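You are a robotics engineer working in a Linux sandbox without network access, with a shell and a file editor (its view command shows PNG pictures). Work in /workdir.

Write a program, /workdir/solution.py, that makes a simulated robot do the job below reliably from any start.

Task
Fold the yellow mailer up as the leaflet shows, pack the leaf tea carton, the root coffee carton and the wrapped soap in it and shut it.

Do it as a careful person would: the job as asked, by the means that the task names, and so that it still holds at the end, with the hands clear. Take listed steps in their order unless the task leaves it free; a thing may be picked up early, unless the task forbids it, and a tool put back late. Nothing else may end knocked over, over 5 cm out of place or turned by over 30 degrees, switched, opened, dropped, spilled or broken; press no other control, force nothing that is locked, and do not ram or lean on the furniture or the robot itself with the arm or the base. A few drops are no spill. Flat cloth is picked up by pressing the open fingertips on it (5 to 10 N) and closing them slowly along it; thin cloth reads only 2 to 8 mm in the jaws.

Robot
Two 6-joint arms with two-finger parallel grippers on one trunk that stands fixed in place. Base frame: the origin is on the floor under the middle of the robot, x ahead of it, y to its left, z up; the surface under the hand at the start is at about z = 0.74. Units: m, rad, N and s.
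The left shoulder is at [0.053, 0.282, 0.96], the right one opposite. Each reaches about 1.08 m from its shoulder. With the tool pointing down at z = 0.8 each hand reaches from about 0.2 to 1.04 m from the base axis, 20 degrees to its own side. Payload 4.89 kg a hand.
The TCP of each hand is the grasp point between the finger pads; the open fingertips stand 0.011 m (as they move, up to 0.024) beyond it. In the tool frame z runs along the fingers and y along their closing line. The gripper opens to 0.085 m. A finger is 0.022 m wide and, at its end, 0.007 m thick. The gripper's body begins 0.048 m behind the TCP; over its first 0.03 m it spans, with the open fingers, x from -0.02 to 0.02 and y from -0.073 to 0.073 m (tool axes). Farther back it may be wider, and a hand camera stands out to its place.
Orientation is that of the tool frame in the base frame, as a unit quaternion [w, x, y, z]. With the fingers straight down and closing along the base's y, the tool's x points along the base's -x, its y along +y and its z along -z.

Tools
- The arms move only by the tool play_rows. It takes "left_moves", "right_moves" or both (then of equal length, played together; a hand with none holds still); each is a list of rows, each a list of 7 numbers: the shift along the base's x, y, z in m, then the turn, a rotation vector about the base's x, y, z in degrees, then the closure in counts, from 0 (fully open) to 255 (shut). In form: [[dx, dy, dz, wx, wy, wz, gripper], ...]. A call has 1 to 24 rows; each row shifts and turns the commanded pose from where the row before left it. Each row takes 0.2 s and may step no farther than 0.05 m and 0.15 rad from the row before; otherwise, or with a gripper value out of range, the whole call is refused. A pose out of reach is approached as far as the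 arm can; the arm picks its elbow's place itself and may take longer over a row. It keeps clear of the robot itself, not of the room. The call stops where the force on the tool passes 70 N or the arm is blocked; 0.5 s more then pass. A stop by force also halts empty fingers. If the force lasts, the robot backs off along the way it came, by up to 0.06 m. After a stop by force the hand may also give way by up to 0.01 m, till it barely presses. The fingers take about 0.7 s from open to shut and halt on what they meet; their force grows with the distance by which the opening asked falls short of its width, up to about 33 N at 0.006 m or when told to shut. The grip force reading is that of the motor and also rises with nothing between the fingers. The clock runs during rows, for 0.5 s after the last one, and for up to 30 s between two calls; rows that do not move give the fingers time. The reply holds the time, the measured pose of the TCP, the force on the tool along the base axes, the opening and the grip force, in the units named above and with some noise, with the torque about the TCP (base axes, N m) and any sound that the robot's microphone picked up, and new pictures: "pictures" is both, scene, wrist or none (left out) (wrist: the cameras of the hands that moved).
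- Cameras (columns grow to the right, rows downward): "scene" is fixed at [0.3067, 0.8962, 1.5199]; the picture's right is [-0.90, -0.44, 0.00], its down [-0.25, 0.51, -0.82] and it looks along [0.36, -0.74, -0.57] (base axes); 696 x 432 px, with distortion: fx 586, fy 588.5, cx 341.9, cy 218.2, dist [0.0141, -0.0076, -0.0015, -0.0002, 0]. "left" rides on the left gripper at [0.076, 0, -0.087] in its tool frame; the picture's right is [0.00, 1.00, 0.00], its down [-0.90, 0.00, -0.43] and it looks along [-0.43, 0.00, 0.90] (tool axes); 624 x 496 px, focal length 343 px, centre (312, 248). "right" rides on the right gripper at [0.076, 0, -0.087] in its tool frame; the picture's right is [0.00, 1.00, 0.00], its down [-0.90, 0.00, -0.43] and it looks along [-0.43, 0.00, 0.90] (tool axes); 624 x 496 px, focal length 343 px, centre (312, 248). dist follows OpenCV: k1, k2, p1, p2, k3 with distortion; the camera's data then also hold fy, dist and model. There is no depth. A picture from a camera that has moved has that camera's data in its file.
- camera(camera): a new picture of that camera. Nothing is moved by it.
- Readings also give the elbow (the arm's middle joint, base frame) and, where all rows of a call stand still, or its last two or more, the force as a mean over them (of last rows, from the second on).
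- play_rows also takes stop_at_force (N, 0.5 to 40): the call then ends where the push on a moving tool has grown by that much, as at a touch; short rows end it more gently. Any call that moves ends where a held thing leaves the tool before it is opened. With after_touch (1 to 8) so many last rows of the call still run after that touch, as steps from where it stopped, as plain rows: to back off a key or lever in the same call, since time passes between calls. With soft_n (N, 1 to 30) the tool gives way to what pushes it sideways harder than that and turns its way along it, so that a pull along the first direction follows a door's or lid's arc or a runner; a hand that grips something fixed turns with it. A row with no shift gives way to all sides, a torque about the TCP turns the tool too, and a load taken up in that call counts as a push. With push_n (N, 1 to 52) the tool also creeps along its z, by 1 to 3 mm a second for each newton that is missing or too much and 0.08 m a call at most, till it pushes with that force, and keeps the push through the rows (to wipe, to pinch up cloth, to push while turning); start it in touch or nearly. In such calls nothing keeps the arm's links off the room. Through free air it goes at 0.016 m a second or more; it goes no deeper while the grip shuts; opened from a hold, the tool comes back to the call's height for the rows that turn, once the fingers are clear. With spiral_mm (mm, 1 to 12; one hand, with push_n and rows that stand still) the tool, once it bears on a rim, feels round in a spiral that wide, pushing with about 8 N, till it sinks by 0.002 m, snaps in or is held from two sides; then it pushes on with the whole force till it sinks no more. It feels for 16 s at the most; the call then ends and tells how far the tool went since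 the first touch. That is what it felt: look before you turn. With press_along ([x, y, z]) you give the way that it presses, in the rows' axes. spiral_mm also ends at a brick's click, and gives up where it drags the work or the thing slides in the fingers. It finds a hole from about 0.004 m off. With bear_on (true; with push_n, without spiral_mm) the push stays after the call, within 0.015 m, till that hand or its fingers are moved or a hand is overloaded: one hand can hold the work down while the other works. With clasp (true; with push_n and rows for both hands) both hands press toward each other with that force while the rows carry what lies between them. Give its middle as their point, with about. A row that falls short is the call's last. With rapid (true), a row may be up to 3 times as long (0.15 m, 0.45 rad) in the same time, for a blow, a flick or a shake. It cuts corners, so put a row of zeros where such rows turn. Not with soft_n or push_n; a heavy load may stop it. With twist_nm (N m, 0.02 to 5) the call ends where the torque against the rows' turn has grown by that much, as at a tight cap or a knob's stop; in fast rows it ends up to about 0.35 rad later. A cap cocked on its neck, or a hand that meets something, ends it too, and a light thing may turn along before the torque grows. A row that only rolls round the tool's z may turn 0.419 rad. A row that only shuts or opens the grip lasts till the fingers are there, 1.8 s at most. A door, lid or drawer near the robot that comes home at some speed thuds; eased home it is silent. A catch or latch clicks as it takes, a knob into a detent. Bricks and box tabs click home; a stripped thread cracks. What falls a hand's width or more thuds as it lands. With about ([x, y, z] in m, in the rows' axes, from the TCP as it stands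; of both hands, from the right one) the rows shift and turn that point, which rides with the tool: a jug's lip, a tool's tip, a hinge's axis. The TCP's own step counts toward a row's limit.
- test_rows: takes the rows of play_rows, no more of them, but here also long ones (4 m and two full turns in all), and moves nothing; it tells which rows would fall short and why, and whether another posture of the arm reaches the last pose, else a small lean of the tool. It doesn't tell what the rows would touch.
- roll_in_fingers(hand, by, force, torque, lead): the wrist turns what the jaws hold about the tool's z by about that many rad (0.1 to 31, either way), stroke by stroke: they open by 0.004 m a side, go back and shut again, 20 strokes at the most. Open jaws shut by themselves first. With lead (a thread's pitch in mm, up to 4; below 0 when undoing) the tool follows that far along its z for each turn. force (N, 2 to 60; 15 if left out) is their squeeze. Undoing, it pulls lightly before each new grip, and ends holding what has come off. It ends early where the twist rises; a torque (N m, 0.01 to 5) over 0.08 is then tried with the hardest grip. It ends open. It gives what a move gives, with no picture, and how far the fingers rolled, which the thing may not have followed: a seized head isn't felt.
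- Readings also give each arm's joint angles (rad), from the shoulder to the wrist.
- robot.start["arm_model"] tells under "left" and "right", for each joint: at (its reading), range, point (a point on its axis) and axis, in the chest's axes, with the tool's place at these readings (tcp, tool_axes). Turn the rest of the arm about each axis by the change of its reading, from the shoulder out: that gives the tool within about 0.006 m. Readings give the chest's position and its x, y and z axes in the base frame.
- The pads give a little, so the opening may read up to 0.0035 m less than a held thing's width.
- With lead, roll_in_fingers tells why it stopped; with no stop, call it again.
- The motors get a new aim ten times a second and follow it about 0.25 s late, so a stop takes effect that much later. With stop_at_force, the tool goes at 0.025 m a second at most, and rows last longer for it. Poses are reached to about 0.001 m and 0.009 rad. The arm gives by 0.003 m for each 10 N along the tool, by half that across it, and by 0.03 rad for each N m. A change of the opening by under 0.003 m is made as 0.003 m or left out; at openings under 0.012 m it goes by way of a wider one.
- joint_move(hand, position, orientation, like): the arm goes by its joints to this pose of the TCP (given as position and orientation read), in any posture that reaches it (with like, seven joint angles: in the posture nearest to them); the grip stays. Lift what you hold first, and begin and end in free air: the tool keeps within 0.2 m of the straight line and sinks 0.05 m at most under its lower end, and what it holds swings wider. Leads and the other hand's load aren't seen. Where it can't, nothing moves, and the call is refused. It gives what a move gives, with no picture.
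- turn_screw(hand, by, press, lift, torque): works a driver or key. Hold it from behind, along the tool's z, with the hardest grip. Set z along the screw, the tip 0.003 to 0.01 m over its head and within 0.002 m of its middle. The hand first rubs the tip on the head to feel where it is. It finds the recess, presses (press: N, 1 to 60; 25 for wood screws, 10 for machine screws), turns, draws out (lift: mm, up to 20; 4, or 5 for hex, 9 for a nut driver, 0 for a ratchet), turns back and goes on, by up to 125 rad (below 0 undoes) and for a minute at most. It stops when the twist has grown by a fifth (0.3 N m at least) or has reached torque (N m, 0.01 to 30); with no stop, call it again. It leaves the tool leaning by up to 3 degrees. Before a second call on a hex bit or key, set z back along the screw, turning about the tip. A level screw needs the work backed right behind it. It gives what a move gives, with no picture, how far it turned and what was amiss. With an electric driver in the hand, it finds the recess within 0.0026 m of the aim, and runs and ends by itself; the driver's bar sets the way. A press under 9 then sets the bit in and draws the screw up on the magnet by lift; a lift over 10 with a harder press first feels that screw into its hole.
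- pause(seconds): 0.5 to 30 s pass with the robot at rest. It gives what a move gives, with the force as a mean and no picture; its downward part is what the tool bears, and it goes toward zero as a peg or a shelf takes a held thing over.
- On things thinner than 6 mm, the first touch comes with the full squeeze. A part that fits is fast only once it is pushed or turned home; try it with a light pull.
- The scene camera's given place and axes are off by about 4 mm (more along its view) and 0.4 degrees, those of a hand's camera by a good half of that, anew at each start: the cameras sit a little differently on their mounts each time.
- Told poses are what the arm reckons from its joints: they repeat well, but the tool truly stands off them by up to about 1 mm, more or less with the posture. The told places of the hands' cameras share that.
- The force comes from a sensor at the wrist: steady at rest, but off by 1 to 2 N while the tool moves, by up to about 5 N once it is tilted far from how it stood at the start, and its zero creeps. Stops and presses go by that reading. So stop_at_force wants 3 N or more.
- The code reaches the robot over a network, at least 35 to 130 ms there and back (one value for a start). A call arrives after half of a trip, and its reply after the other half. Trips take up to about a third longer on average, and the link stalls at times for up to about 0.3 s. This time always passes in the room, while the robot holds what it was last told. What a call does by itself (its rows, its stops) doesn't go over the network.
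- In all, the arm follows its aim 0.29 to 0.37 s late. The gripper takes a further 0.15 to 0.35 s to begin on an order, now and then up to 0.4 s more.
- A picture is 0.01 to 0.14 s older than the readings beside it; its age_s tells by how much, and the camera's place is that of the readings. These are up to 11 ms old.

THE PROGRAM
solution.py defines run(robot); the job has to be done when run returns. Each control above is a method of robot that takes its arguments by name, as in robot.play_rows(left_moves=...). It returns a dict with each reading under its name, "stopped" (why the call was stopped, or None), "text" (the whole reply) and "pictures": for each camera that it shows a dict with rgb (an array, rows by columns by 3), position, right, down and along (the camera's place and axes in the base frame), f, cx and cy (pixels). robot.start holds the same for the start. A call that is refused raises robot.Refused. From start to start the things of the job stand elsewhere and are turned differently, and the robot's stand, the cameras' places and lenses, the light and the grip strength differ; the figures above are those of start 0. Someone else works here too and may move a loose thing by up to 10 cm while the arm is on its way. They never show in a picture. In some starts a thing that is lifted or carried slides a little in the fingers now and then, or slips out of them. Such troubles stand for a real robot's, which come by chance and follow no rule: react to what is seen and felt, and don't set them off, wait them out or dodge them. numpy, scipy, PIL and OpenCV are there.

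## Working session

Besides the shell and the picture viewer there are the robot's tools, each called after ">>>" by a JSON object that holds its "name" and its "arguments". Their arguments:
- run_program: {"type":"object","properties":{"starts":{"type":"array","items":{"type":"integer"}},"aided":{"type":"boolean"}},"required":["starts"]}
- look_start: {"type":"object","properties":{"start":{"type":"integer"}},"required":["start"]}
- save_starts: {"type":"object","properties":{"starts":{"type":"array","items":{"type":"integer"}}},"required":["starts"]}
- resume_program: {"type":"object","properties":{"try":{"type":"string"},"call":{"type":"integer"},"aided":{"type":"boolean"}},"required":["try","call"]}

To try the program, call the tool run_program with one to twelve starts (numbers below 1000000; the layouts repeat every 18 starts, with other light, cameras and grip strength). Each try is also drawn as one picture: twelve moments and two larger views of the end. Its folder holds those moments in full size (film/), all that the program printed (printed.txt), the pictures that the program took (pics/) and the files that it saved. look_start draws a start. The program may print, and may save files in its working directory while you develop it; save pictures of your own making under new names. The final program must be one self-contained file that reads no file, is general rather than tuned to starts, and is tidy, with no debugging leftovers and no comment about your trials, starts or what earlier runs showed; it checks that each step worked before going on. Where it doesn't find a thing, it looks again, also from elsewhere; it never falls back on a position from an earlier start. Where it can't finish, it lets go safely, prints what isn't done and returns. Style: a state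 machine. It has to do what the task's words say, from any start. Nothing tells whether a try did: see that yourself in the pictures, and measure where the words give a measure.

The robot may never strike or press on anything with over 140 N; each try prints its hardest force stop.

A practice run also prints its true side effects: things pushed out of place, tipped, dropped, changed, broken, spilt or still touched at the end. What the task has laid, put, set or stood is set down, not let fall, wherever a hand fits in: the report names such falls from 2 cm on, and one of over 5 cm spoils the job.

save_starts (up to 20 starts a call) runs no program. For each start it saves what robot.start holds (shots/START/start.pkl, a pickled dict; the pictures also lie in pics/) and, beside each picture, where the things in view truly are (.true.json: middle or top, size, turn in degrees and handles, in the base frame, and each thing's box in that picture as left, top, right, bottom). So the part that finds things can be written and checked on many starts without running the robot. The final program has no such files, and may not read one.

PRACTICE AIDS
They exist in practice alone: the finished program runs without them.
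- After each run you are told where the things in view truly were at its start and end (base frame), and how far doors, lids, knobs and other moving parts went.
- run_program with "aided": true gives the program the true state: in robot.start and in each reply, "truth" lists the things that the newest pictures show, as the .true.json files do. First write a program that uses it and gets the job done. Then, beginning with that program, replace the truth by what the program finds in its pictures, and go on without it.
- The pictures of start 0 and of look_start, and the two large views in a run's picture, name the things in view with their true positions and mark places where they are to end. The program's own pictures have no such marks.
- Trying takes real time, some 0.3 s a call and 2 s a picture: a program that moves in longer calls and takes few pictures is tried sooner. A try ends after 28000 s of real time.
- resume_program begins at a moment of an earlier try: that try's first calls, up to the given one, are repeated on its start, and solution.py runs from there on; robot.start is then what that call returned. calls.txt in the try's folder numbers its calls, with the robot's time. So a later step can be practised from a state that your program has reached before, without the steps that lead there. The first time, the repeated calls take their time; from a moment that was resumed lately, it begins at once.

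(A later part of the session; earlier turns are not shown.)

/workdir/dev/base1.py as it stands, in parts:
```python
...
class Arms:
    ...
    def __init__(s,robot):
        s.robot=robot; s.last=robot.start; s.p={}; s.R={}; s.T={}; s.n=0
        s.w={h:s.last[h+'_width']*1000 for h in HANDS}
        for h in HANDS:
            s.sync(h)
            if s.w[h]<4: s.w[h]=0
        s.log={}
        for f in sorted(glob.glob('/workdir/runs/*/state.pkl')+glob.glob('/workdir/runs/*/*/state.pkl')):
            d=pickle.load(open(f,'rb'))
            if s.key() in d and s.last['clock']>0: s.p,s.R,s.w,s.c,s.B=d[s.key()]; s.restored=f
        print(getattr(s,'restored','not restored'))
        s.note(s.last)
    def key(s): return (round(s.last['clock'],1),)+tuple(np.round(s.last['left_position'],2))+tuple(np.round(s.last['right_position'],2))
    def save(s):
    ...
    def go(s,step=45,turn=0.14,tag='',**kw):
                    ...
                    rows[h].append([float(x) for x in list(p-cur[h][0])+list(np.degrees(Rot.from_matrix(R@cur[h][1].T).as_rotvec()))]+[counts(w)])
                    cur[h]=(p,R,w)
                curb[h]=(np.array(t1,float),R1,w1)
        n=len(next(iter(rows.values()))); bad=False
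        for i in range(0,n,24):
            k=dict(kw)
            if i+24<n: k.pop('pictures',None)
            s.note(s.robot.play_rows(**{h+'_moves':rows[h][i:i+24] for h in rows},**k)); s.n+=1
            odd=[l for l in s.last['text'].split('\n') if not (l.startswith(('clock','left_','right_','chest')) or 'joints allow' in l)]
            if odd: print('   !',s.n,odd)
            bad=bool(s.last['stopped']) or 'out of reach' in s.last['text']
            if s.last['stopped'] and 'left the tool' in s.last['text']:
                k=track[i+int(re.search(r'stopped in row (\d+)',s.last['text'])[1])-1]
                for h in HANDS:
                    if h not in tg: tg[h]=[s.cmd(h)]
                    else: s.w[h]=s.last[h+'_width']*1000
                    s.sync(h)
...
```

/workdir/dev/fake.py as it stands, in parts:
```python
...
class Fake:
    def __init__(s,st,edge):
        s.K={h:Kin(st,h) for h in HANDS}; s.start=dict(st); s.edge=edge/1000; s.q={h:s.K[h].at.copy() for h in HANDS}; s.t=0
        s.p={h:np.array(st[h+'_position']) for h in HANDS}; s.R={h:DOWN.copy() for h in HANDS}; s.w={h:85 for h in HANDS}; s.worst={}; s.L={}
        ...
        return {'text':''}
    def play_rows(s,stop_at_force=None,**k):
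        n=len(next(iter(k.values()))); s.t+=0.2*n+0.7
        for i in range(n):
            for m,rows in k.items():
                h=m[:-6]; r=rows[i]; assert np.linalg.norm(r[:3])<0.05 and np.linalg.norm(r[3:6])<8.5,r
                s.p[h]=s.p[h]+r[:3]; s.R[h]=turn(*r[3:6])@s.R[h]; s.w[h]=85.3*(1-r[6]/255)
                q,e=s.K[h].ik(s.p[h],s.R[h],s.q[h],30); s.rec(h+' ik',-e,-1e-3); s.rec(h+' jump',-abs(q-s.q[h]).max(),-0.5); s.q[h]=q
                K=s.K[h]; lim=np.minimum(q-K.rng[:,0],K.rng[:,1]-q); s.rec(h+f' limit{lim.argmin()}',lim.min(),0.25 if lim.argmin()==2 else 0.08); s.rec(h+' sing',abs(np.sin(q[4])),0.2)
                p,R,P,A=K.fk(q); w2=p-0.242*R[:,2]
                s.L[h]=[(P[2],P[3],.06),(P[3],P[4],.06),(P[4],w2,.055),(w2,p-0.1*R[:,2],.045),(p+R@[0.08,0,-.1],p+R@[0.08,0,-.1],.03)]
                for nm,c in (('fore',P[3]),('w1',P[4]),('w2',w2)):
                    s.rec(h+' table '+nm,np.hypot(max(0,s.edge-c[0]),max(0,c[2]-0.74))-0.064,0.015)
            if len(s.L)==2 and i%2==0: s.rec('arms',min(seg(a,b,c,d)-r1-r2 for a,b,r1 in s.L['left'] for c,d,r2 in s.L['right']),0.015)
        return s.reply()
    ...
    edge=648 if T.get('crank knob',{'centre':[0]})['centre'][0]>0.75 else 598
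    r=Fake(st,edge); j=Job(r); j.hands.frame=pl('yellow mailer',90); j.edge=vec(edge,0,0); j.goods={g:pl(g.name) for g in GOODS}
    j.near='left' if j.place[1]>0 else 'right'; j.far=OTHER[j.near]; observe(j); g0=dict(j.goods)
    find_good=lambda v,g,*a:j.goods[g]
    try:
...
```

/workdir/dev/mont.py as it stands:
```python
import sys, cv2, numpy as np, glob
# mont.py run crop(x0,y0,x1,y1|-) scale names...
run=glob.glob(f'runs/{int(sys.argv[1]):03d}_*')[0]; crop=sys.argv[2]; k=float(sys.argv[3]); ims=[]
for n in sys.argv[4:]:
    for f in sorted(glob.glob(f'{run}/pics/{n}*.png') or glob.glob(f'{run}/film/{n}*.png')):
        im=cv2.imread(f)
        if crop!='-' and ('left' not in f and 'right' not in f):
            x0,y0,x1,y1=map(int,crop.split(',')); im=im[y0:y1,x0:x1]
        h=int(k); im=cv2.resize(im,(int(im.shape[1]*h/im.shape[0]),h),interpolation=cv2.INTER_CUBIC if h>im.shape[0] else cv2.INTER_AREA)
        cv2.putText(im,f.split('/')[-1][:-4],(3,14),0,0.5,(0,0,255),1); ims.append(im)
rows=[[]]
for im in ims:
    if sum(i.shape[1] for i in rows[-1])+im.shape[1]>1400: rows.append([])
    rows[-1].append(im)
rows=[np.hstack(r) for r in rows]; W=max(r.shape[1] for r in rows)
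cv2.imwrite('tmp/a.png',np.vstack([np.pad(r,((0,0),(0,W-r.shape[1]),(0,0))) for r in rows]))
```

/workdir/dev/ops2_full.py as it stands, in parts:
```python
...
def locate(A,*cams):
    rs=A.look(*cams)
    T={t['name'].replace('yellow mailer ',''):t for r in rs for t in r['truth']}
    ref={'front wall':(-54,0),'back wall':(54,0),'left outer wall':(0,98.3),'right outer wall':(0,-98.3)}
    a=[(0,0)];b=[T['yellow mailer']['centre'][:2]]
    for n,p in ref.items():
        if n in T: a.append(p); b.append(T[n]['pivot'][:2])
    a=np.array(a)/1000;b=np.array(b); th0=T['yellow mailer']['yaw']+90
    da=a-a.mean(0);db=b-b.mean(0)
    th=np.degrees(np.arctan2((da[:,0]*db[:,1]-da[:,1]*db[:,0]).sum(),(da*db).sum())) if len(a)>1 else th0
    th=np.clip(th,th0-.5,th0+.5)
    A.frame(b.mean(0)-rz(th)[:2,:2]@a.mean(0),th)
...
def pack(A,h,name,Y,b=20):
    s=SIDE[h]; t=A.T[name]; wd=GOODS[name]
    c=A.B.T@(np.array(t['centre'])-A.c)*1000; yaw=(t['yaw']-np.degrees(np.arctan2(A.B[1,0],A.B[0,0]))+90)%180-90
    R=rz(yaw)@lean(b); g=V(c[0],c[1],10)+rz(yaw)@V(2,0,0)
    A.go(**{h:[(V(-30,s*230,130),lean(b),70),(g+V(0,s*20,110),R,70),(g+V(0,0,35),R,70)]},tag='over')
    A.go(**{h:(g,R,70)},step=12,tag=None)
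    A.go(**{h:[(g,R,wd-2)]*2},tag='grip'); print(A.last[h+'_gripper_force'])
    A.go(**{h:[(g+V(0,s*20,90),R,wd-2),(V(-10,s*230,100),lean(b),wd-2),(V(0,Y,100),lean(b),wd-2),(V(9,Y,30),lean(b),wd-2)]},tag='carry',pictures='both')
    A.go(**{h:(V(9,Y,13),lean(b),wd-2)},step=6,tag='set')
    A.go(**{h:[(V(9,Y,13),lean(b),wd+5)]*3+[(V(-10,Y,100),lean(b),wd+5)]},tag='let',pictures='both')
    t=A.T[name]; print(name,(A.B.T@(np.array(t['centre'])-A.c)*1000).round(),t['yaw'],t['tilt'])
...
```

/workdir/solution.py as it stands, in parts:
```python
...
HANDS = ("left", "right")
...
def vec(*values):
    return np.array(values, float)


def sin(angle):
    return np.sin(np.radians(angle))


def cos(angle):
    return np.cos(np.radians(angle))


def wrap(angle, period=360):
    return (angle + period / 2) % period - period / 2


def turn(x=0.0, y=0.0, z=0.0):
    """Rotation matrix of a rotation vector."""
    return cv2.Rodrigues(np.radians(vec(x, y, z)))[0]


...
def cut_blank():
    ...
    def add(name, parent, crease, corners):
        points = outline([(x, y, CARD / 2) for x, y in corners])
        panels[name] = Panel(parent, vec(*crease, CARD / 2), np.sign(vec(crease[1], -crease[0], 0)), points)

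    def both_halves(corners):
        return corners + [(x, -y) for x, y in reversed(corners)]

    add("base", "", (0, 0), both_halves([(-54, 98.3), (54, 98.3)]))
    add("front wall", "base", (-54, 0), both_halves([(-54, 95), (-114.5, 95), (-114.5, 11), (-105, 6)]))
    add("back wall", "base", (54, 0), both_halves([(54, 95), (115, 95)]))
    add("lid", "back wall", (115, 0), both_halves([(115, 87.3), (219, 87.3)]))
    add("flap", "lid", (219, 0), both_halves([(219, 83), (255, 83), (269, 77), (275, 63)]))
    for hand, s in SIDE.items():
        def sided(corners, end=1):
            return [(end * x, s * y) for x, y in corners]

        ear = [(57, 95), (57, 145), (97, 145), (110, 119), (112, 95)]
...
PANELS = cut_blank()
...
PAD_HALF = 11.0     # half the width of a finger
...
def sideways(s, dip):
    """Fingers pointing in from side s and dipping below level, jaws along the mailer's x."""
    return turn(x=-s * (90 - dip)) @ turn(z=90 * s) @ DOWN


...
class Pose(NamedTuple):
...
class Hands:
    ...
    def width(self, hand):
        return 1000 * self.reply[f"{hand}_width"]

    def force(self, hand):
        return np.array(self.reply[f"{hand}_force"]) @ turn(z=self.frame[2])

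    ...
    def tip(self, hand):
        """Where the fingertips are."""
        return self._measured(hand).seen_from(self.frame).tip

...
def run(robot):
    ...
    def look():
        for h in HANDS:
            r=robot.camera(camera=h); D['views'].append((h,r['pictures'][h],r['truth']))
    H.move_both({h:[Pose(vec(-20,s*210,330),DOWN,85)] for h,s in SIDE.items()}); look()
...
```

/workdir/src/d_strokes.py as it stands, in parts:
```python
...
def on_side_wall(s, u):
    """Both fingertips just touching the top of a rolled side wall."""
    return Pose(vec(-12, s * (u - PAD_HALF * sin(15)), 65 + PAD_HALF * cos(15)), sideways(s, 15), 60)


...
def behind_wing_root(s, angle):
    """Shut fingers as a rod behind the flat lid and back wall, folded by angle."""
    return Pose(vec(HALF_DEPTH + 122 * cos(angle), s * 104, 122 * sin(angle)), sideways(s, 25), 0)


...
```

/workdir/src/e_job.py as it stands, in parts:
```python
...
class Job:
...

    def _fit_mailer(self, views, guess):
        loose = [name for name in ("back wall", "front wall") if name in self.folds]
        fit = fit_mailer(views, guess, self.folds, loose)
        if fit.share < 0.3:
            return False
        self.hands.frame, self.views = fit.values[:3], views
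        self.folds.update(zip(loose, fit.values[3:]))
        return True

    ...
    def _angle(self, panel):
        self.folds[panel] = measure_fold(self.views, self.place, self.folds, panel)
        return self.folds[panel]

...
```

```bash
cd /workdir && python3 - <<'EOF'
s=open('src/d_strokes.py').read()
s=s.replace("Pose(vec(-12, s * (u - PAD_HALF * sin(15)), 65 + PAD_HALF * cos(15)), sideways(s, 15), 60)","Pose(vec(-12, s * (u - PAD_HALF * sin(18)), 65 + PAD_HALF * cos(18)), sideways(s, 18), 60)")
open('src/d_strokes.py','w').write(s)
EOF
cat > dev/debug.py <<'EOF'


# ================================================================ DEBUG LAYER
import pickle, glob, traceback, sys
np.set_printoptions(precision=1,suppress=True,linewidth=200)
class Spy:
    def __init__(s,robot):
        s.r=robot; s.start=robot.start; s.Refused=robot.Refused; s.T={}; s.meta=[]; s.clock=robot.start['clock']; s.n=0; s.f=open('log.txt','w'); s.fits=[]; s.states={}
    def log(s,*a): print(f'{s.clock:.0f}s #{s.n}',*a,file=s.f,flush=True)
    def __getattr__(s,name):
        def call(**k):
            r=getattr(s.r,name)(**k); s.n+=1; s.clock=r.get('clock',s.clock)
            if name in('play_rows','pause'):
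                s.T={}; st=[f for f in traceback.extract_stack() if 'solution' in f.filename and not f.name.startswith(('move','call','pause','wrapped'))][-1]
                odd=[l for l in r['text'].split('\n') if not (l.startswith(('clock','left_','right_','chest','stops so')) or 'joints allow' in l)]
                H=s.job.hands; old=H.reply; H.reply=r
                s.log('  mv',f'{st.name}:{st.lineno}',*[f'{h[0].upper()}{H.tip(h)} F{H.force(h)} w{H.width(h):.1f}'+(f" g{r[h+'_gripper_force']}" if r[h+'_gripper_force']>2 else '') for h in HANDS if h+'_moves' in k or name=='pause'],*['!!'+o[:110] for o in odd]); H.reply=old
            if name=='camera':
                p=r['pictures'][k['camera']]; p['id']=len(s.meta)
                s.meta.append(dict({a:b for a,b in p.items() if a!='rgb'},camera=k['camera'],sum=int(p['rgb'].sum()),truth=r.get('truth'),text=r['text']))
                for t in r.get('truth') or []: s.T[t['name'].replace('yellow mailer ','').replace('lid wing','wing').replace('tuck ','')]=t
            return r
        return call
    def true_place(s):
        T=s.T; ref={'front wall':(-54,0),'back wall':(54,0),'left outer wall':(0,98.3),'right outer wall':(0,-98.3)}
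        ab=[(p,T[n]['pivot'][:2]) for n,p in ref.items() if n in T]+([((0,0),T['yellow mailer']['centre'][:2])] if 'yellow mailer' in T else [])
        if len(ab)<2: return vec(*np.array(ab[0][1])*1000,T['yellow mailer']['yaw']+90) if 'yellow mailer' in T else vec(np.nan,np.nan,np.nan)
        a=np.array([x[0] for x in ab]); b=np.array([x[1] for x in ab])*1000; da=a-a.mean(0); db=b-b.mean(0)
        th=np.degrees(np.arctan2((da[:,0]*db[:,1]-da[:,1]*db[:,0]).sum(),(da*db).sum()))
        if 'yellow mailer' in T: t0=T['yellow mailer']['yaw']+90; th=np.clip(th,t0-.5,t0+.5)
        return vec(*(b.mean(0)-turn(z=th)[:2,:2]@a.mean(0)),th)
    def dump(s):
        j=s.job; pickle.dump(dict(meta=s.meta,fits=s.fits,mounts=j.eyes.mounts,table=j.eyes.table_rgb),open('data.pkl','wb')); pickle.dump(s.states,open('jobstate.pkl','wb'))
    def key(s,r): return (round(r['clock'],1),)+tuple(np.round(r['left_position'],2))+tuple(np.round(r['right_position'],2))
_run=run
def run(robot):
    S=Spy(robot); skip=[]
    def patch(cls,name,fn):
        old=getattr(cls,name)
        def wrapped(*a,**k): return fn(old,*a,**k)
        setattr(cls,name,wrapped)
    def init(old,j,r):
        old(j,r); S.job=j
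        if robot.start['clock']>0:
            for f in sorted(glob.glob('/workdir/runs/*/jobstate.pkl')):
                d=pickle.load(open(f,'rb')).get(S.key(robot.start))
                if d:
                    j.__dict__.update(d['job']); j.goods={g:d['goods'][g.name] for g in GOODS if g.name in d['goods']}; j.hands.frame=d['frame']; j.hands.aim={h:Pose(*p) for h,p in d['aim'].items()}
                    j.eyes.mounts,j.eyes.table_rgb=d['eyes']; skip[:]=d['done']; S.n=d['n']
            print('restored',skip[-1:])
    patch(Job,'__init__',init)
    g=globals(); fm=g['fit_mailer']; fg=g['find_good']; mf=g['measure_fold']
    def caller(): return '/'.join(f.name for f in traceback.extract_stack() if 'solution' in f.filename and f.name in Job.__dict__ and f.name!='_fit_mailer')
    def fit_mailer_(views,place,folds,loose=()):
        f=fm(views,place,folds,loose); t=S.true_place()
        S.fits.append(('fit',caller(),[v.picture['id'] for v in views],np.array(place),dict(folds),list(loose),t))
        S.log('FIT',caller(),f.values[:3],'err',f.values[:3]-t,f'share {f.share:.2f}','moved',f.values[:3]-place,*[f"{n}={v:.0f}({S.T.get(n,{}).get('now')})" for n,v in zip(loose,f.values[3:])]); return f
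    def find_good_(views,good,middle,span,floor=0.0):
        p=fg(views,good,middle,span,floor); t=S.T.get(good.name); t=t and vec(*np.array(t['centre'][:2])*1000,t['yaw'])
        S.fits.append(('good',caller(),[v.picture['id'] for v in views],good.name,np.array(middle),span,floor,t))
        S.log('GOOD',caller(),good.name,p,'err',None if p is None or t is None else vec(*(p-t)[:2],wrap(p[2]-t[2],180))); return p
    def measure_fold_(views,place,folds,name):
        a=mf(views,place,folds,name); S.log('FOLD',name,a,'true',S.T.get(name,{}).get('now'))
        S.fits.append(('fold',caller(),[v.picture['id'] for v in views],np.array(place),dict(folds),name,S.T.get(name,{}).get('now'))); return a
    g.update(fit_mailer=fit_mailer_,find_good=find_good_,measure_fold=measure_fold_)
    def note(old,H,r): old(H,r); S.last=S.n
    patch(Hands,'_note',note)
    for st in State:
        def state(old,j,st=st):
            if st.name in skip: return
            try: out=old(j)
            except StepFailed as e:
                S.log('FAILED',st.name,e); print(f'{S.clock:.0f}s FAILED',st.name,e)
                if STOP_ON_FAIL: j.eyes.look(); raise SystemExit
                raise
            S.log('DONE',st.name,'resume at',S.last,' '.join(f"{''.join(w[0] for w in n.split()).upper()}={t['now']:.0f}" for n,t in sorted(S.T.items()) if n in PANELS and abs(t.get('now',0))>1))
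            import copy
            S.states[S.key(j.hands.reply)]=copy.deepcopy(dict(job={k:v for k,v in j.__dict__.items() if k not in('hands','eyes','views','goods')},goods={g.name:p for g,p in j.goods.items()},frame=j.hands.frame,aim={h:tuple(p) for h,p in j.hands.aim.items()},eyes=(j.eyes.mounts,j.eyes.table_rgb),done=[s.name for s in list(State)[:list(State).index(st)+1]],n=S.last)); S.dump()
            if st.name==STOP_AFTER: raise SystemExit
            return out
        if hasattr(Job,st.name.lower()): patch(Job,st.name.lower(),state)
    try: _run(S)
    except SystemExit: pass
    finally: S.dump()
EOF
cat > build.sh <<'EOF'
#!/bin/bash
# build.sh final | build.sh STOP_ON_FAIL(0/1) [STOP_AFTER]
cd /workdir
if [ "$1" = final ]; then cat src/*.py > solution.py; else (cat src/*.py dev/debug.py; echo "STOP_ON_FAIL=$1; STOP_AFTER='$2'"; cat dev/extra.py 2>/dev/null) > solution.py; fi
python3 -m py_compile solution.py
EOF
chmod +x build.sh; ./build.sh 1
```

```text
(no output)
```

>>> {"name": "run_program", "arguments": {"starts": [18,20], "aided": true}}

```text
start 18: the program ran to its end; ended at 153 s after 146 calls; force stops 0; side effects: none; picture: runs/033_start18/film.png
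truly, at the start (base frame, m): yellow mailer middle [0.706, -0.006, 0.741], turned -101.0 degrees; leaf tea carton middle [0.751, 0.276, 0.75], turned 70.0 degrees; yellow mailer inside top [0.71, -0.007, 0.743], turned -101.0 degrees; root coffee carton middle [0.77, -0.294, 0.75], turned -79.0 degrees; wrapped soap middle [0.885, -0.233, 0.749], turned 38.0 degrees; yellow mailer left inner wall middle [0.745, 0.186, 0.741], turned to 0.0 degrees (shut 90.0, open 0.0); yellow mailer left wall top middle [0.738, 0.153, 0.741], turned to 0.0 degrees (shut 90.0, open 0.0); yellow mailer left front ear middle [0.648, 0.127, 0.741], turned to -0.0 degrees (shut 90.0, open 0.0); yellow mailer left outer wall middle [0.732, 0.12, 0.741], turned to -0.0 degrees (shut 90.0, open 0.0); yellow mailer left back ear middle [0.811, 0.094, 0.741], turned to 0.0 degrees (shut 90.0, open 0.0); yellow mailer front wall middle [0.624, 0.01, 0.741], turned to -0.0 degrees (shut 90.0, open 0.0); yellow mailer right inner wall middle [0.667, -0.198, 0.741], turned to 0.0 degrees (shut 90.0, open 0.0); yellow mailer left lid wing middle [0.892, 0.068, 0.741], turned to 0.0 degrees (shut 90.0, open 0.0); yellow mailer right wall top middle [0.674, -0.166, 0.741], turned to 0.0 degrees (shut 90.0, open 0.0); yellow mailer right front ear middle [0.601, -0.106, 0.741], turned to -0.0 degrees (shut 90.0, open 0.0); yellow mailer back wall middle [0.789, -0.023, 0.741], turned to -0.0 degrees (shut 90.0, open 0.0)
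truly, at the end (base frame, m): yellow mailer middle [0.66, -0.004, 0.741], turned -93.0 degrees; leaf tea carton middle [0.751, 0.276, 0.75], turned 70.0 degrees; yellow mailer inside top [0.664, -0.004, 0.743], turned -93.0 degrees; root coffee carton middle [0.77, -0.294, 0.75], turned -79.0 degrees; wrapped soap middle [0.885, -0.233, 0.749], turned 38.0 degrees; yellow mailer left inner wall middle [0.669, 0.192, 0.742], turned to 0.0 degrees (shut 90.0, open 0.0); yellow mailer right inner wall middle [0.652, -0.2, 0.742], turned to -0.0 degrees (shut 90.0, open 0.0); yellow mailer left wall top middle [0.668, 0.159, 0.742], turned to 0.0 degrees (shut 90.0, open 0.0); yellow mailer right wall top middle [0.653, -0.167, 0.742], turned to -0.0 degrees (shut 90.0, open 0.0); yellow mailer left outer wall middle [0.666, 0.125, 0.742], turned to 0.1 degrees (shut 90.0, open 0.0); yellow mailer right outer wall middle [0.655, -0.133, 0.742], turned to 0.1 degrees (shut 90.0, open 0.0); yellow mailer left front ear middle [0.583, 0.118, 0.742], turned to 0.0 degrees (shut 90.0, open 0.0); yellow mailer right back ear middle [0.738, -0.126, 0.742], turned to 0.1 degrees (shut 90.0, open 0.0); yellow mailer left back ear middle [0.749, 0.111, 0.742], turned to 0.0 degrees (shut 90.0, open 0.0); yellow mailer right front ear middle [0.572, -0.119, 0.742], turned to 0.0 degrees (shut 90.0, open 0.0); yellow mailer right lid wing middle [0.823, -0.121, 0.742], turned to 0.0 degrees (shut 90.0, open 0.0)
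truly, parts that move: yellow mailer left inner wall turns from 90 (shut) to 0 (open) degrees: 0 at the start, 0 to 0 on the way, 0 at the end; yellow mailer left wall top turns from 90 (shut) to 0 (open) degrees: 0 at the start, 0 to 0 on the way, 0 at the end; yellow mailer left front ear turns from 90 (shut) to 0 (open) degrees: -0 at the start, -0 to -0 on the way, 0 at the end; yellow mailer left outer wall turns from 90 (shut) to 0 (open) degrees: -0 at the start, -0 to 0.1 on the way, 0.1 at the end; yellow mailer left back ear turns from 90 (shut) to 0 (open) degrees: 0 at the start, 0 to 0 on the way, 0 at the end; yellow mailer front wall turns from 90 (shut) to 0 (open) degrees: -0 at the start, -0 to 0.1 on the way, 0.1 at the end; yellow mailer right inner wall turns from 90 (shut) to 0 (open) degrees: 0 at the start, 0 to 0 on the way, -0 at the end; yellow mailer left lid wing turns from 90 (shut) to 0 (open) degrees: 0 at the start, 0 to 0.2 on the way, 0.2 at the end
152s FAILED BACK_WALL the mailer does not slide to its place

start 20: the program ran to its end; ended at 91 s after 68 calls; force stops 0; side effects: gift soap was dropped, not set down; wrapped soap was let fall 10 cm into its place; picture: runs/033_start20/film.png
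truly, at the start (base frame, m): yellow mailer middle [0.771, 0.112, 0.741], turned -121.0 degrees; leaf tea carton middle [0.767, 0.505, 0.75], turned 77.0 degrees; yellow mailer inside top [0.774, 0.11, 0.743], turned -121.0 degrees; root coffee carton middle [0.908, -0.17, 0.75], turned 47.0 degrees; wrapped soap middle [1.003, -0.162, 0.749], turned 113.0 degrees; yellow mailer left front ear middle [0.761, 0.256, 0.741], turned to -0.0 degrees (shut 90.0, open 0.0); yellow mailer front wall middle [0.699, 0.155, 0.741], turned to 0.0 degrees (shut 90.0, open 0.0); yellow mailer left wall top middle [0.855, 0.252, 0.741], turned to 0.0 degrees (shut 90.0, open 0.0); yellow mailer left outer wall middle [0.837, 0.222, 0.741], turned to -0.0 degrees (shut 90.0, open 0.0); yellow mailer left inner wall middle [0.872, 0.28, 0.741], turned to 0.0 degrees (shut 90.0, open 0.0); yellow mailer right inner wall middle [0.67, -0.056, 0.741], turned to 0.0 degrees (shut 90.0, open 0.0); crank knob middle [0.772, -0.325, 0.754], turned -90.0 degrees; yellow mailer right wall top middle [0.687, -0.028, 0.741], turned to 0.0 degrees (shut 90.0, open 0.0); yellow mailer right outer wall middle [0.704, 0.001, 0.741], turned to -0.0 degrees (shut 90.0, open 0.0); yellow mailer right back ear middle [0.781, -0.033, 0.741], turned to 0.0 degrees (shut 90.0, open 0.0); mill drawer middle [0.753, -0.405, 0.758], turned -90.0 degrees
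truly, at the end (base frame, m): yellow mailer middle [0.771, 0.112, 0.741], turned -121.0 degrees; leaf tea carton middle [0.767, 0.505, 0.75], turned 77.0 degrees; root coffee carton middle [0.904, -0.17, 0.75], turned 48.0 degrees; wrapped soap middle [0.879, -0.14, 0.762], turned 118.0 degrees; crank knob middle [0.772, -0.325, 0.754], turned -90.0 degrees; mill drawer middle [0.753, -0.405, 0.758], turned -90.0 degrees; knurled nut middle [0.862, -0.325, 0.748], turned -90.0 degrees; yellow mailer right inner wall middle [0.67, -0.056, 0.741], turned to 0.0 degrees (shut 90.0, open 0.0); mill hopper middle [0.947, -0.38, 0.765], turned -90.0 degrees; yellow mailer right wall top middle [0.687, -0.028, 0.741], turned to 0.0 degrees (shut 90.0, open 0.0); yellow mailer left front ear middle [0.761, 0.256, 0.741], turned to -0.0 degrees (shut 90.0, open 0.0); yellow mailer right back ear middle [0.781, -0.033, 0.741], turned to 0.0 degrees (shut 90.0, open 0.0); yellow mailer right lid wing middle [0.858, -0.068, 0.741], turned to 0.0 degrees (shut 90.0, open 0.0); yellow mailer right outer wall middle [0.704, 0.001, 0.741], turned to -0.0 degrees (shut 90.0, open 0.0); yellow mailer left inner wall middle [0.872, 0.28, 0.741], turned to 0.0 degrees (shut 90.0, open 0.0); yellow mailer left wall top middle [0.855, 0.252, 0.741], turned to 0.0 degrees (shut 90.0, open 0.0)
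truly, parts that move: yellow mailer left front ear turns from 90 (shut) to 0 (open) degrees: -0 at the start, -0 to -0 on the way, -0 at the end; yellow mailer front wall turns from 90 (shut) to 0 (open) degrees: 0 at the start, 0 to 0 on the way, 0 at the end; yellow mailer left wall top turns from 90 (shut) to 0 (open) degrees: 0 at the start, 0 to 0 on the way, 0 at the end; yellow mailer left outer wall turns from 90 (shut) to 0 (open) degrees: -0 at the start, -0 to -0 on the way, -0 at the end; yellow mailer left inner wall turns from 90 (shut) to 0 (open) degrees: 0 at the start, 0 to 0 on the way, 0 at the end; yellow mailer right inner wall turns from 90 (shut) to 0 (open) degrees: 0 at the start, 0 to 0 on the way, 0 at the end; yellow mailer right wall top turns from 90 (shut) to 0 (open) degrees: 0 at the start, 0 to 0 on the way, 0 at the end; yellow mailer right outer wall turns from 90 (shut) to 0 (open) degrees: -0 at the start, -0 to -0 on the way, -0 at the end
89s FAILED MAKE_ROOM the wrapped soap is not to be found
```

```bash
cd /workdir && grep -v "  mv" runs/033_start18/log.txt | head -16; grep -A14 "DONE MAKE" runs/033_start18/log.txt | grep mv; echo; sed -n '/DONE SURVEY/,$p' runs/033_start20/log.txt | head -30; python3 -c "
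import pickle
d=pickle.load(open('runs/033_start20/data.pkl','rb')); print([m['text'] for m in d['meta'][-3:]],len(d['meta']))"; ls runs/033_start20/pics | grep png | tail -12
```

```text
0s #3 FIT survey/_search_mailer [705.7  -7.5 -11.2] err [-0.4 -1.2  0.3] share 0.54 moved [0.7 2.5 1.3]
35s #21 GOOD survey leaf tea carton [749.6 274.6  69.9] err None
35s #21 GOOD survey root coffee carton [ 769.5 -294.   -78.8] err None
35s #21 GOOD survey wrapped soap [ 882.7 -232.5   39.2] err None
48s #25 FIT survey/_observe [705.5  -7.5 -11.3] err [-0.8 -1.2  0.1] share 0.90 moved [ 0.9 -0.1  0. ]
48s #25 DONE SURVEY resume at 22 
58s #35 FIT make_room/_observe [705.7  -7.6 -11.3] err [-0.6 -1.2  0.1] share 0.90 moved [ 0.2 -0.1  0. ]
58s #35 DONE MAKE_ROOM resume at 32 
63s #39 FIT back_wall/_slide/_hold_base/_track [705.5  -7.  -11.4] err [-0.7 -0.6  0. ] share 0.80 moved [-0.2  0.6 -0.1]
71s #48 FIT back_wall/_slide/_track [664.6  -5.7  -3.6] err [-1.  -1.5  0.1] share 0.73 moved [ 5.7  1.3 -3.7]
72s #52 FIT back_wall/_slide/_track [660.4  -5.4  -2.7] err [-1.  -1.2 -0.1] share 0.69 moved [ 1.5  0.2 -2.7]
74s #56 FIT back_wall/_slide/_track [659.9  -5.5  -2.6] err [-0.9 -1.5 -0.1] share 0.70 moved [ 0.9 -0.  -2.6]
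81s #62 FIT back_wall/_slide/_observe [659.9  -5.1  -2.5] err [-0.5 -1.1  0.1] share 0.90 moved [0.  0.4 0.1]
87s #66 FIT back_wall/_slide/_hold_base/_track [659.6  -4.6  -2.6] err [-0.6 -0.8  0.1] share 0.81 moved [-0.2  0.4 -0.1]
94s #75 FIT back_wall/_slide/_track [659.4  -5.3  -2.6] err [-1.  -1.5  0.1] share 0.75 moved [ 0.5 -0.7 -2.6]
96s #79 FIT back_wall/_slide/_track [659.4  -5.5  -2.6] err [-1.  -1.7  0.1] share 0.74 moved [ 0.5 -0.1 -2.6]
63s #36   mv _hold_base:745 R[ -1.8   0.1 115.3] F[-0.8 -0.8 -0.8] w69.6
65s #40   mv _hold_base:747 R[15.4 -0.  30.2] F[-0.5 -0.8 -0.2] w69.6
66s #41   mv _press:733 R[18.3 -0.1 17.6] F[-0.4 -0.5 -0.5] w69.6
67s #42   mv _press:735 R[18.2  0.2  5.2] F[-0.9 -0.2  4.6] w70.5
68s #43   mv _press:740 R[18.2  0.4  4.8] F[-2.1 -0.  10.6] w71.7 g4.1
69s #44   mv _press:740 R[18.3  0.9  4.6] F[-2.8 -1.2 13.5] w72.3 g5.8
71s #45   mv _slide:791 R[20.8  0.2  4. ] F[ 4.5 -1.3 10.3] w72.9 g3.8
72s #49   mv _slide:791 R[15.4 -0.8  3.6] F[ 4.2 -1.8 12.1] w73.5 g4.1
74s #53   mv _slide:791 R[13.3 -0.4  3.8] F[ 3.5 -1.7  9.9] w73.2 g3.6
75s #57   mv _release_base:757 R[ 4.4 -0.5 48.7] F[-0.2 -0.7 -2.1] w69.6 !!stopped in row 3 (right hand): the held thing left the tool; the commanded pose is now the measured one

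47s #25 DONE SURVEY resume at 22 
51s #26   mv make_room:987 L[-146.9  168.6  149.8] F[-0.4  0.6  0.3] w85.2 R[  78.1 -209.3  150.8] F[ 0.2 -0.8 -0.6] w84.7
52s #28   mv make_room:987 L[-147.   168.5  149.7] F[-0.5  0.7 -0.1] w85.2 R[  78.2 -209.3  150.5] F[-0.  -0.6 -0.2] w84.7
53s #30   mv make_room:987 L[-147.   168.5  149.7] F[-0.2  0.8  0.1] w85.2 R[  78.2 -209.3  150.6] F[ 0.1 -0.6 -0.4] w84.7
55s #34   mv _find_good:822 R[ 132.4 -223.6  279.8] F[-0.5 -0.1 -0.9] w84.7
55s #35 GOOD make_room/_shift_good/_pick/_find_good wrapped soap [1001.7 -161.4  113.9] err [-1.3  0.6  0.9]
59s #39   mv _pick:852 R[ 340.4 -116.2   45.5] F[-0.9 -0.4  0.1] w84.7
59s #40 GOOD make_room/_shift_good/_pick wrapped soap [1002.7 -161.   112.7] err [-0.3  1.  -0.3]
60s #41   mv _pick:858 R[ 340.7 -115.3   31.9] F[-1.7 -0.2 -0.4] w84.7
62s #42   mv _pick:859 R[ 340.7 -115.    10.6] F[-0.8  1.2 -0.3] w84.7
64s #43   mv _pick:863 R[ 340.7 -115.7   10.6] F[-0.6 -0.5  0.2] w61.9 g4.3
65s #44   mv _pick:864 R[ 340.7 -115.8   94.8] F[-0.8  0.2 -0.4] w61.9 g5.0
67s #46   mv _find_good:822 R[ 133.4 -223.9  279.8] F[-0.4 -0.9 -0.3] w85.2
67s #47 GOOD make_room/_shift_good/_pick/_find_good wrapped soap [ 964.9 -150.8  119.8] err [-2.1  1.2 -0.2]
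72s #51   mv _pick:852 R[ 302.9 -125.7   45.5] F[-1.9 -0.1 -0.9] w85.2
72s #52 GOOD make_room/_shift_good/_pick wrapped soap [ 966.8 -151.5  120.1] err [-0.2  0.5  0.1]
73s #53   mv _pick:858 R[ 304.4 -125.7   32.6] F[-1.3  0.3 -0.2] w85.2
74s #54   mv _pick:859 R[ 304.  -125.8   10.5] F[-0.8  0.5  0.4] w85.2
76s #55   mv _pick:863 R[ 304.4 -125.6   10.1] F[-1.6 -0.1  0.4] w61.9 g3.0
77s #56   mv _pick:864 R[ 304.  -125.6   94.9] F[-1.5 -0.6 -1.1] w61.9 g3.3
79s #58   mv _find_good:822 R[ 133.  -223.9  279.5] F[ 0.2  0.  -0.9] w85.2
79s #59 GOOD make_room/_shift_good/_pick/_find_good wrapped soap None err None
83s #60   mv _find_good:822 L[-132.9  222.8  279.8] F[-1.2  0.5 -0.2] w85.2
83s #61 GOOD make_room/_shift_good/_pick/_find_good wrapped soap None err None
86s #62   mv _find_good:822 R[ 134.8 -384.7  279.6] F[-0.2  0.2 -0.2] w85.2
86s #63 GOOD make_room/_shift_good/_pick/_find_good wrapped soap None err None
89s #64   mv _find_good:822 L[-273.8  302.   279.9] F[-0.8  0.1  0.6] w85.2
89s #65 GOOD make_room/_shift_good/_pick/_find_good wrapped soap None err None
89s #65 FAILED MAKE_ROOM the wrapped soap is not to be found
['taken', 'taken', 'taken'] 26
048_right.png
054_right.png
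056_right.png
062_right.png
068_right.png
070_right.png
073_left.png
075_right.png
078_left.png
079_scene.png
080_left.png
081_right.png
```

```bash
cd /workdir && sed -i "s|run=glob.glob(f'runs/{int(sys.argv\[1\]):03d}_\*')\[0\]|a=sys.argv[1].split('_'); run=glob.glob(f'runs/{int(a[0]):03d}_start'+(a[1] if a[1:] else '*'))[0]|" dev/mont.py && python3 dev/mont.py 33_20 - 360 048 054 070
```

```text
(no output)
```

View /workdir/tmp/a.png

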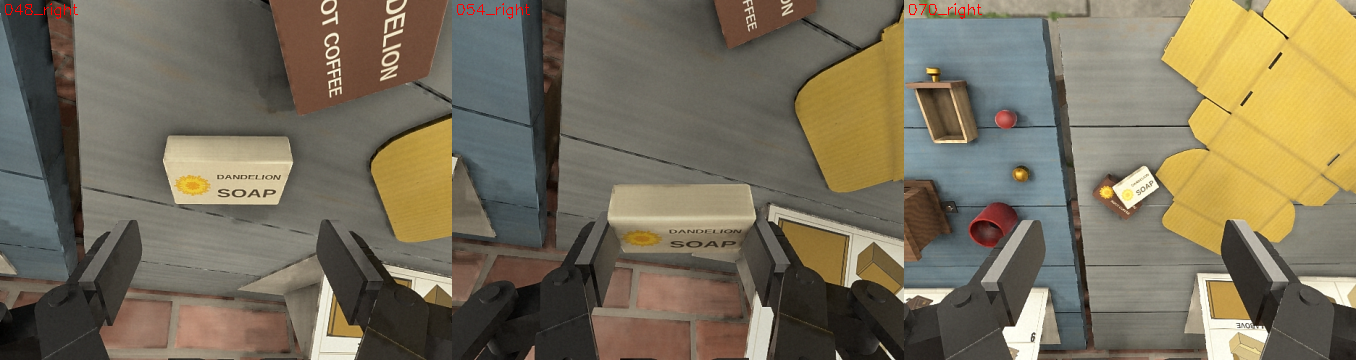

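```bash
cd /workdir && cat build.sh && wc -l src/* dev/*.py
```

```text
#!/bin/bash
# build.sh final | build.sh STOP_ON_FAIL(0/1) [STOP_AFTER]
cd /workdir
if [ "$1" = final ]; then cat src/*.py > solution.py; else (cat src/*.py dev/debug.py; echo "STOP_ON_FAIL=$1; STOP_AFTER='$2'"; cat dev/extra.py 2>/dev/null) > solution.py; fi
python3 -m py_compile solution.py
   151 src/a_model.py
   211 src/b_vision.py
   150 src/c_hands.py
   116 src/d_strokes.py
   518 src/e_job.py
    27 dev/base0.py
   108 dev/base1.py
    84 dev/debug.py
    59 dev/fake.py
    41 dev/kin.py
    30 dev/layouts.py
    16 dev/load.py
    16 dev/mont.py
    62 dev/ops1.py
   178 dev/ops2.py
   178 dev/ops2_full.py
     9 dev/reach.py
    22 dev/rect.py
    21 dev/x.py
  1997 total
```

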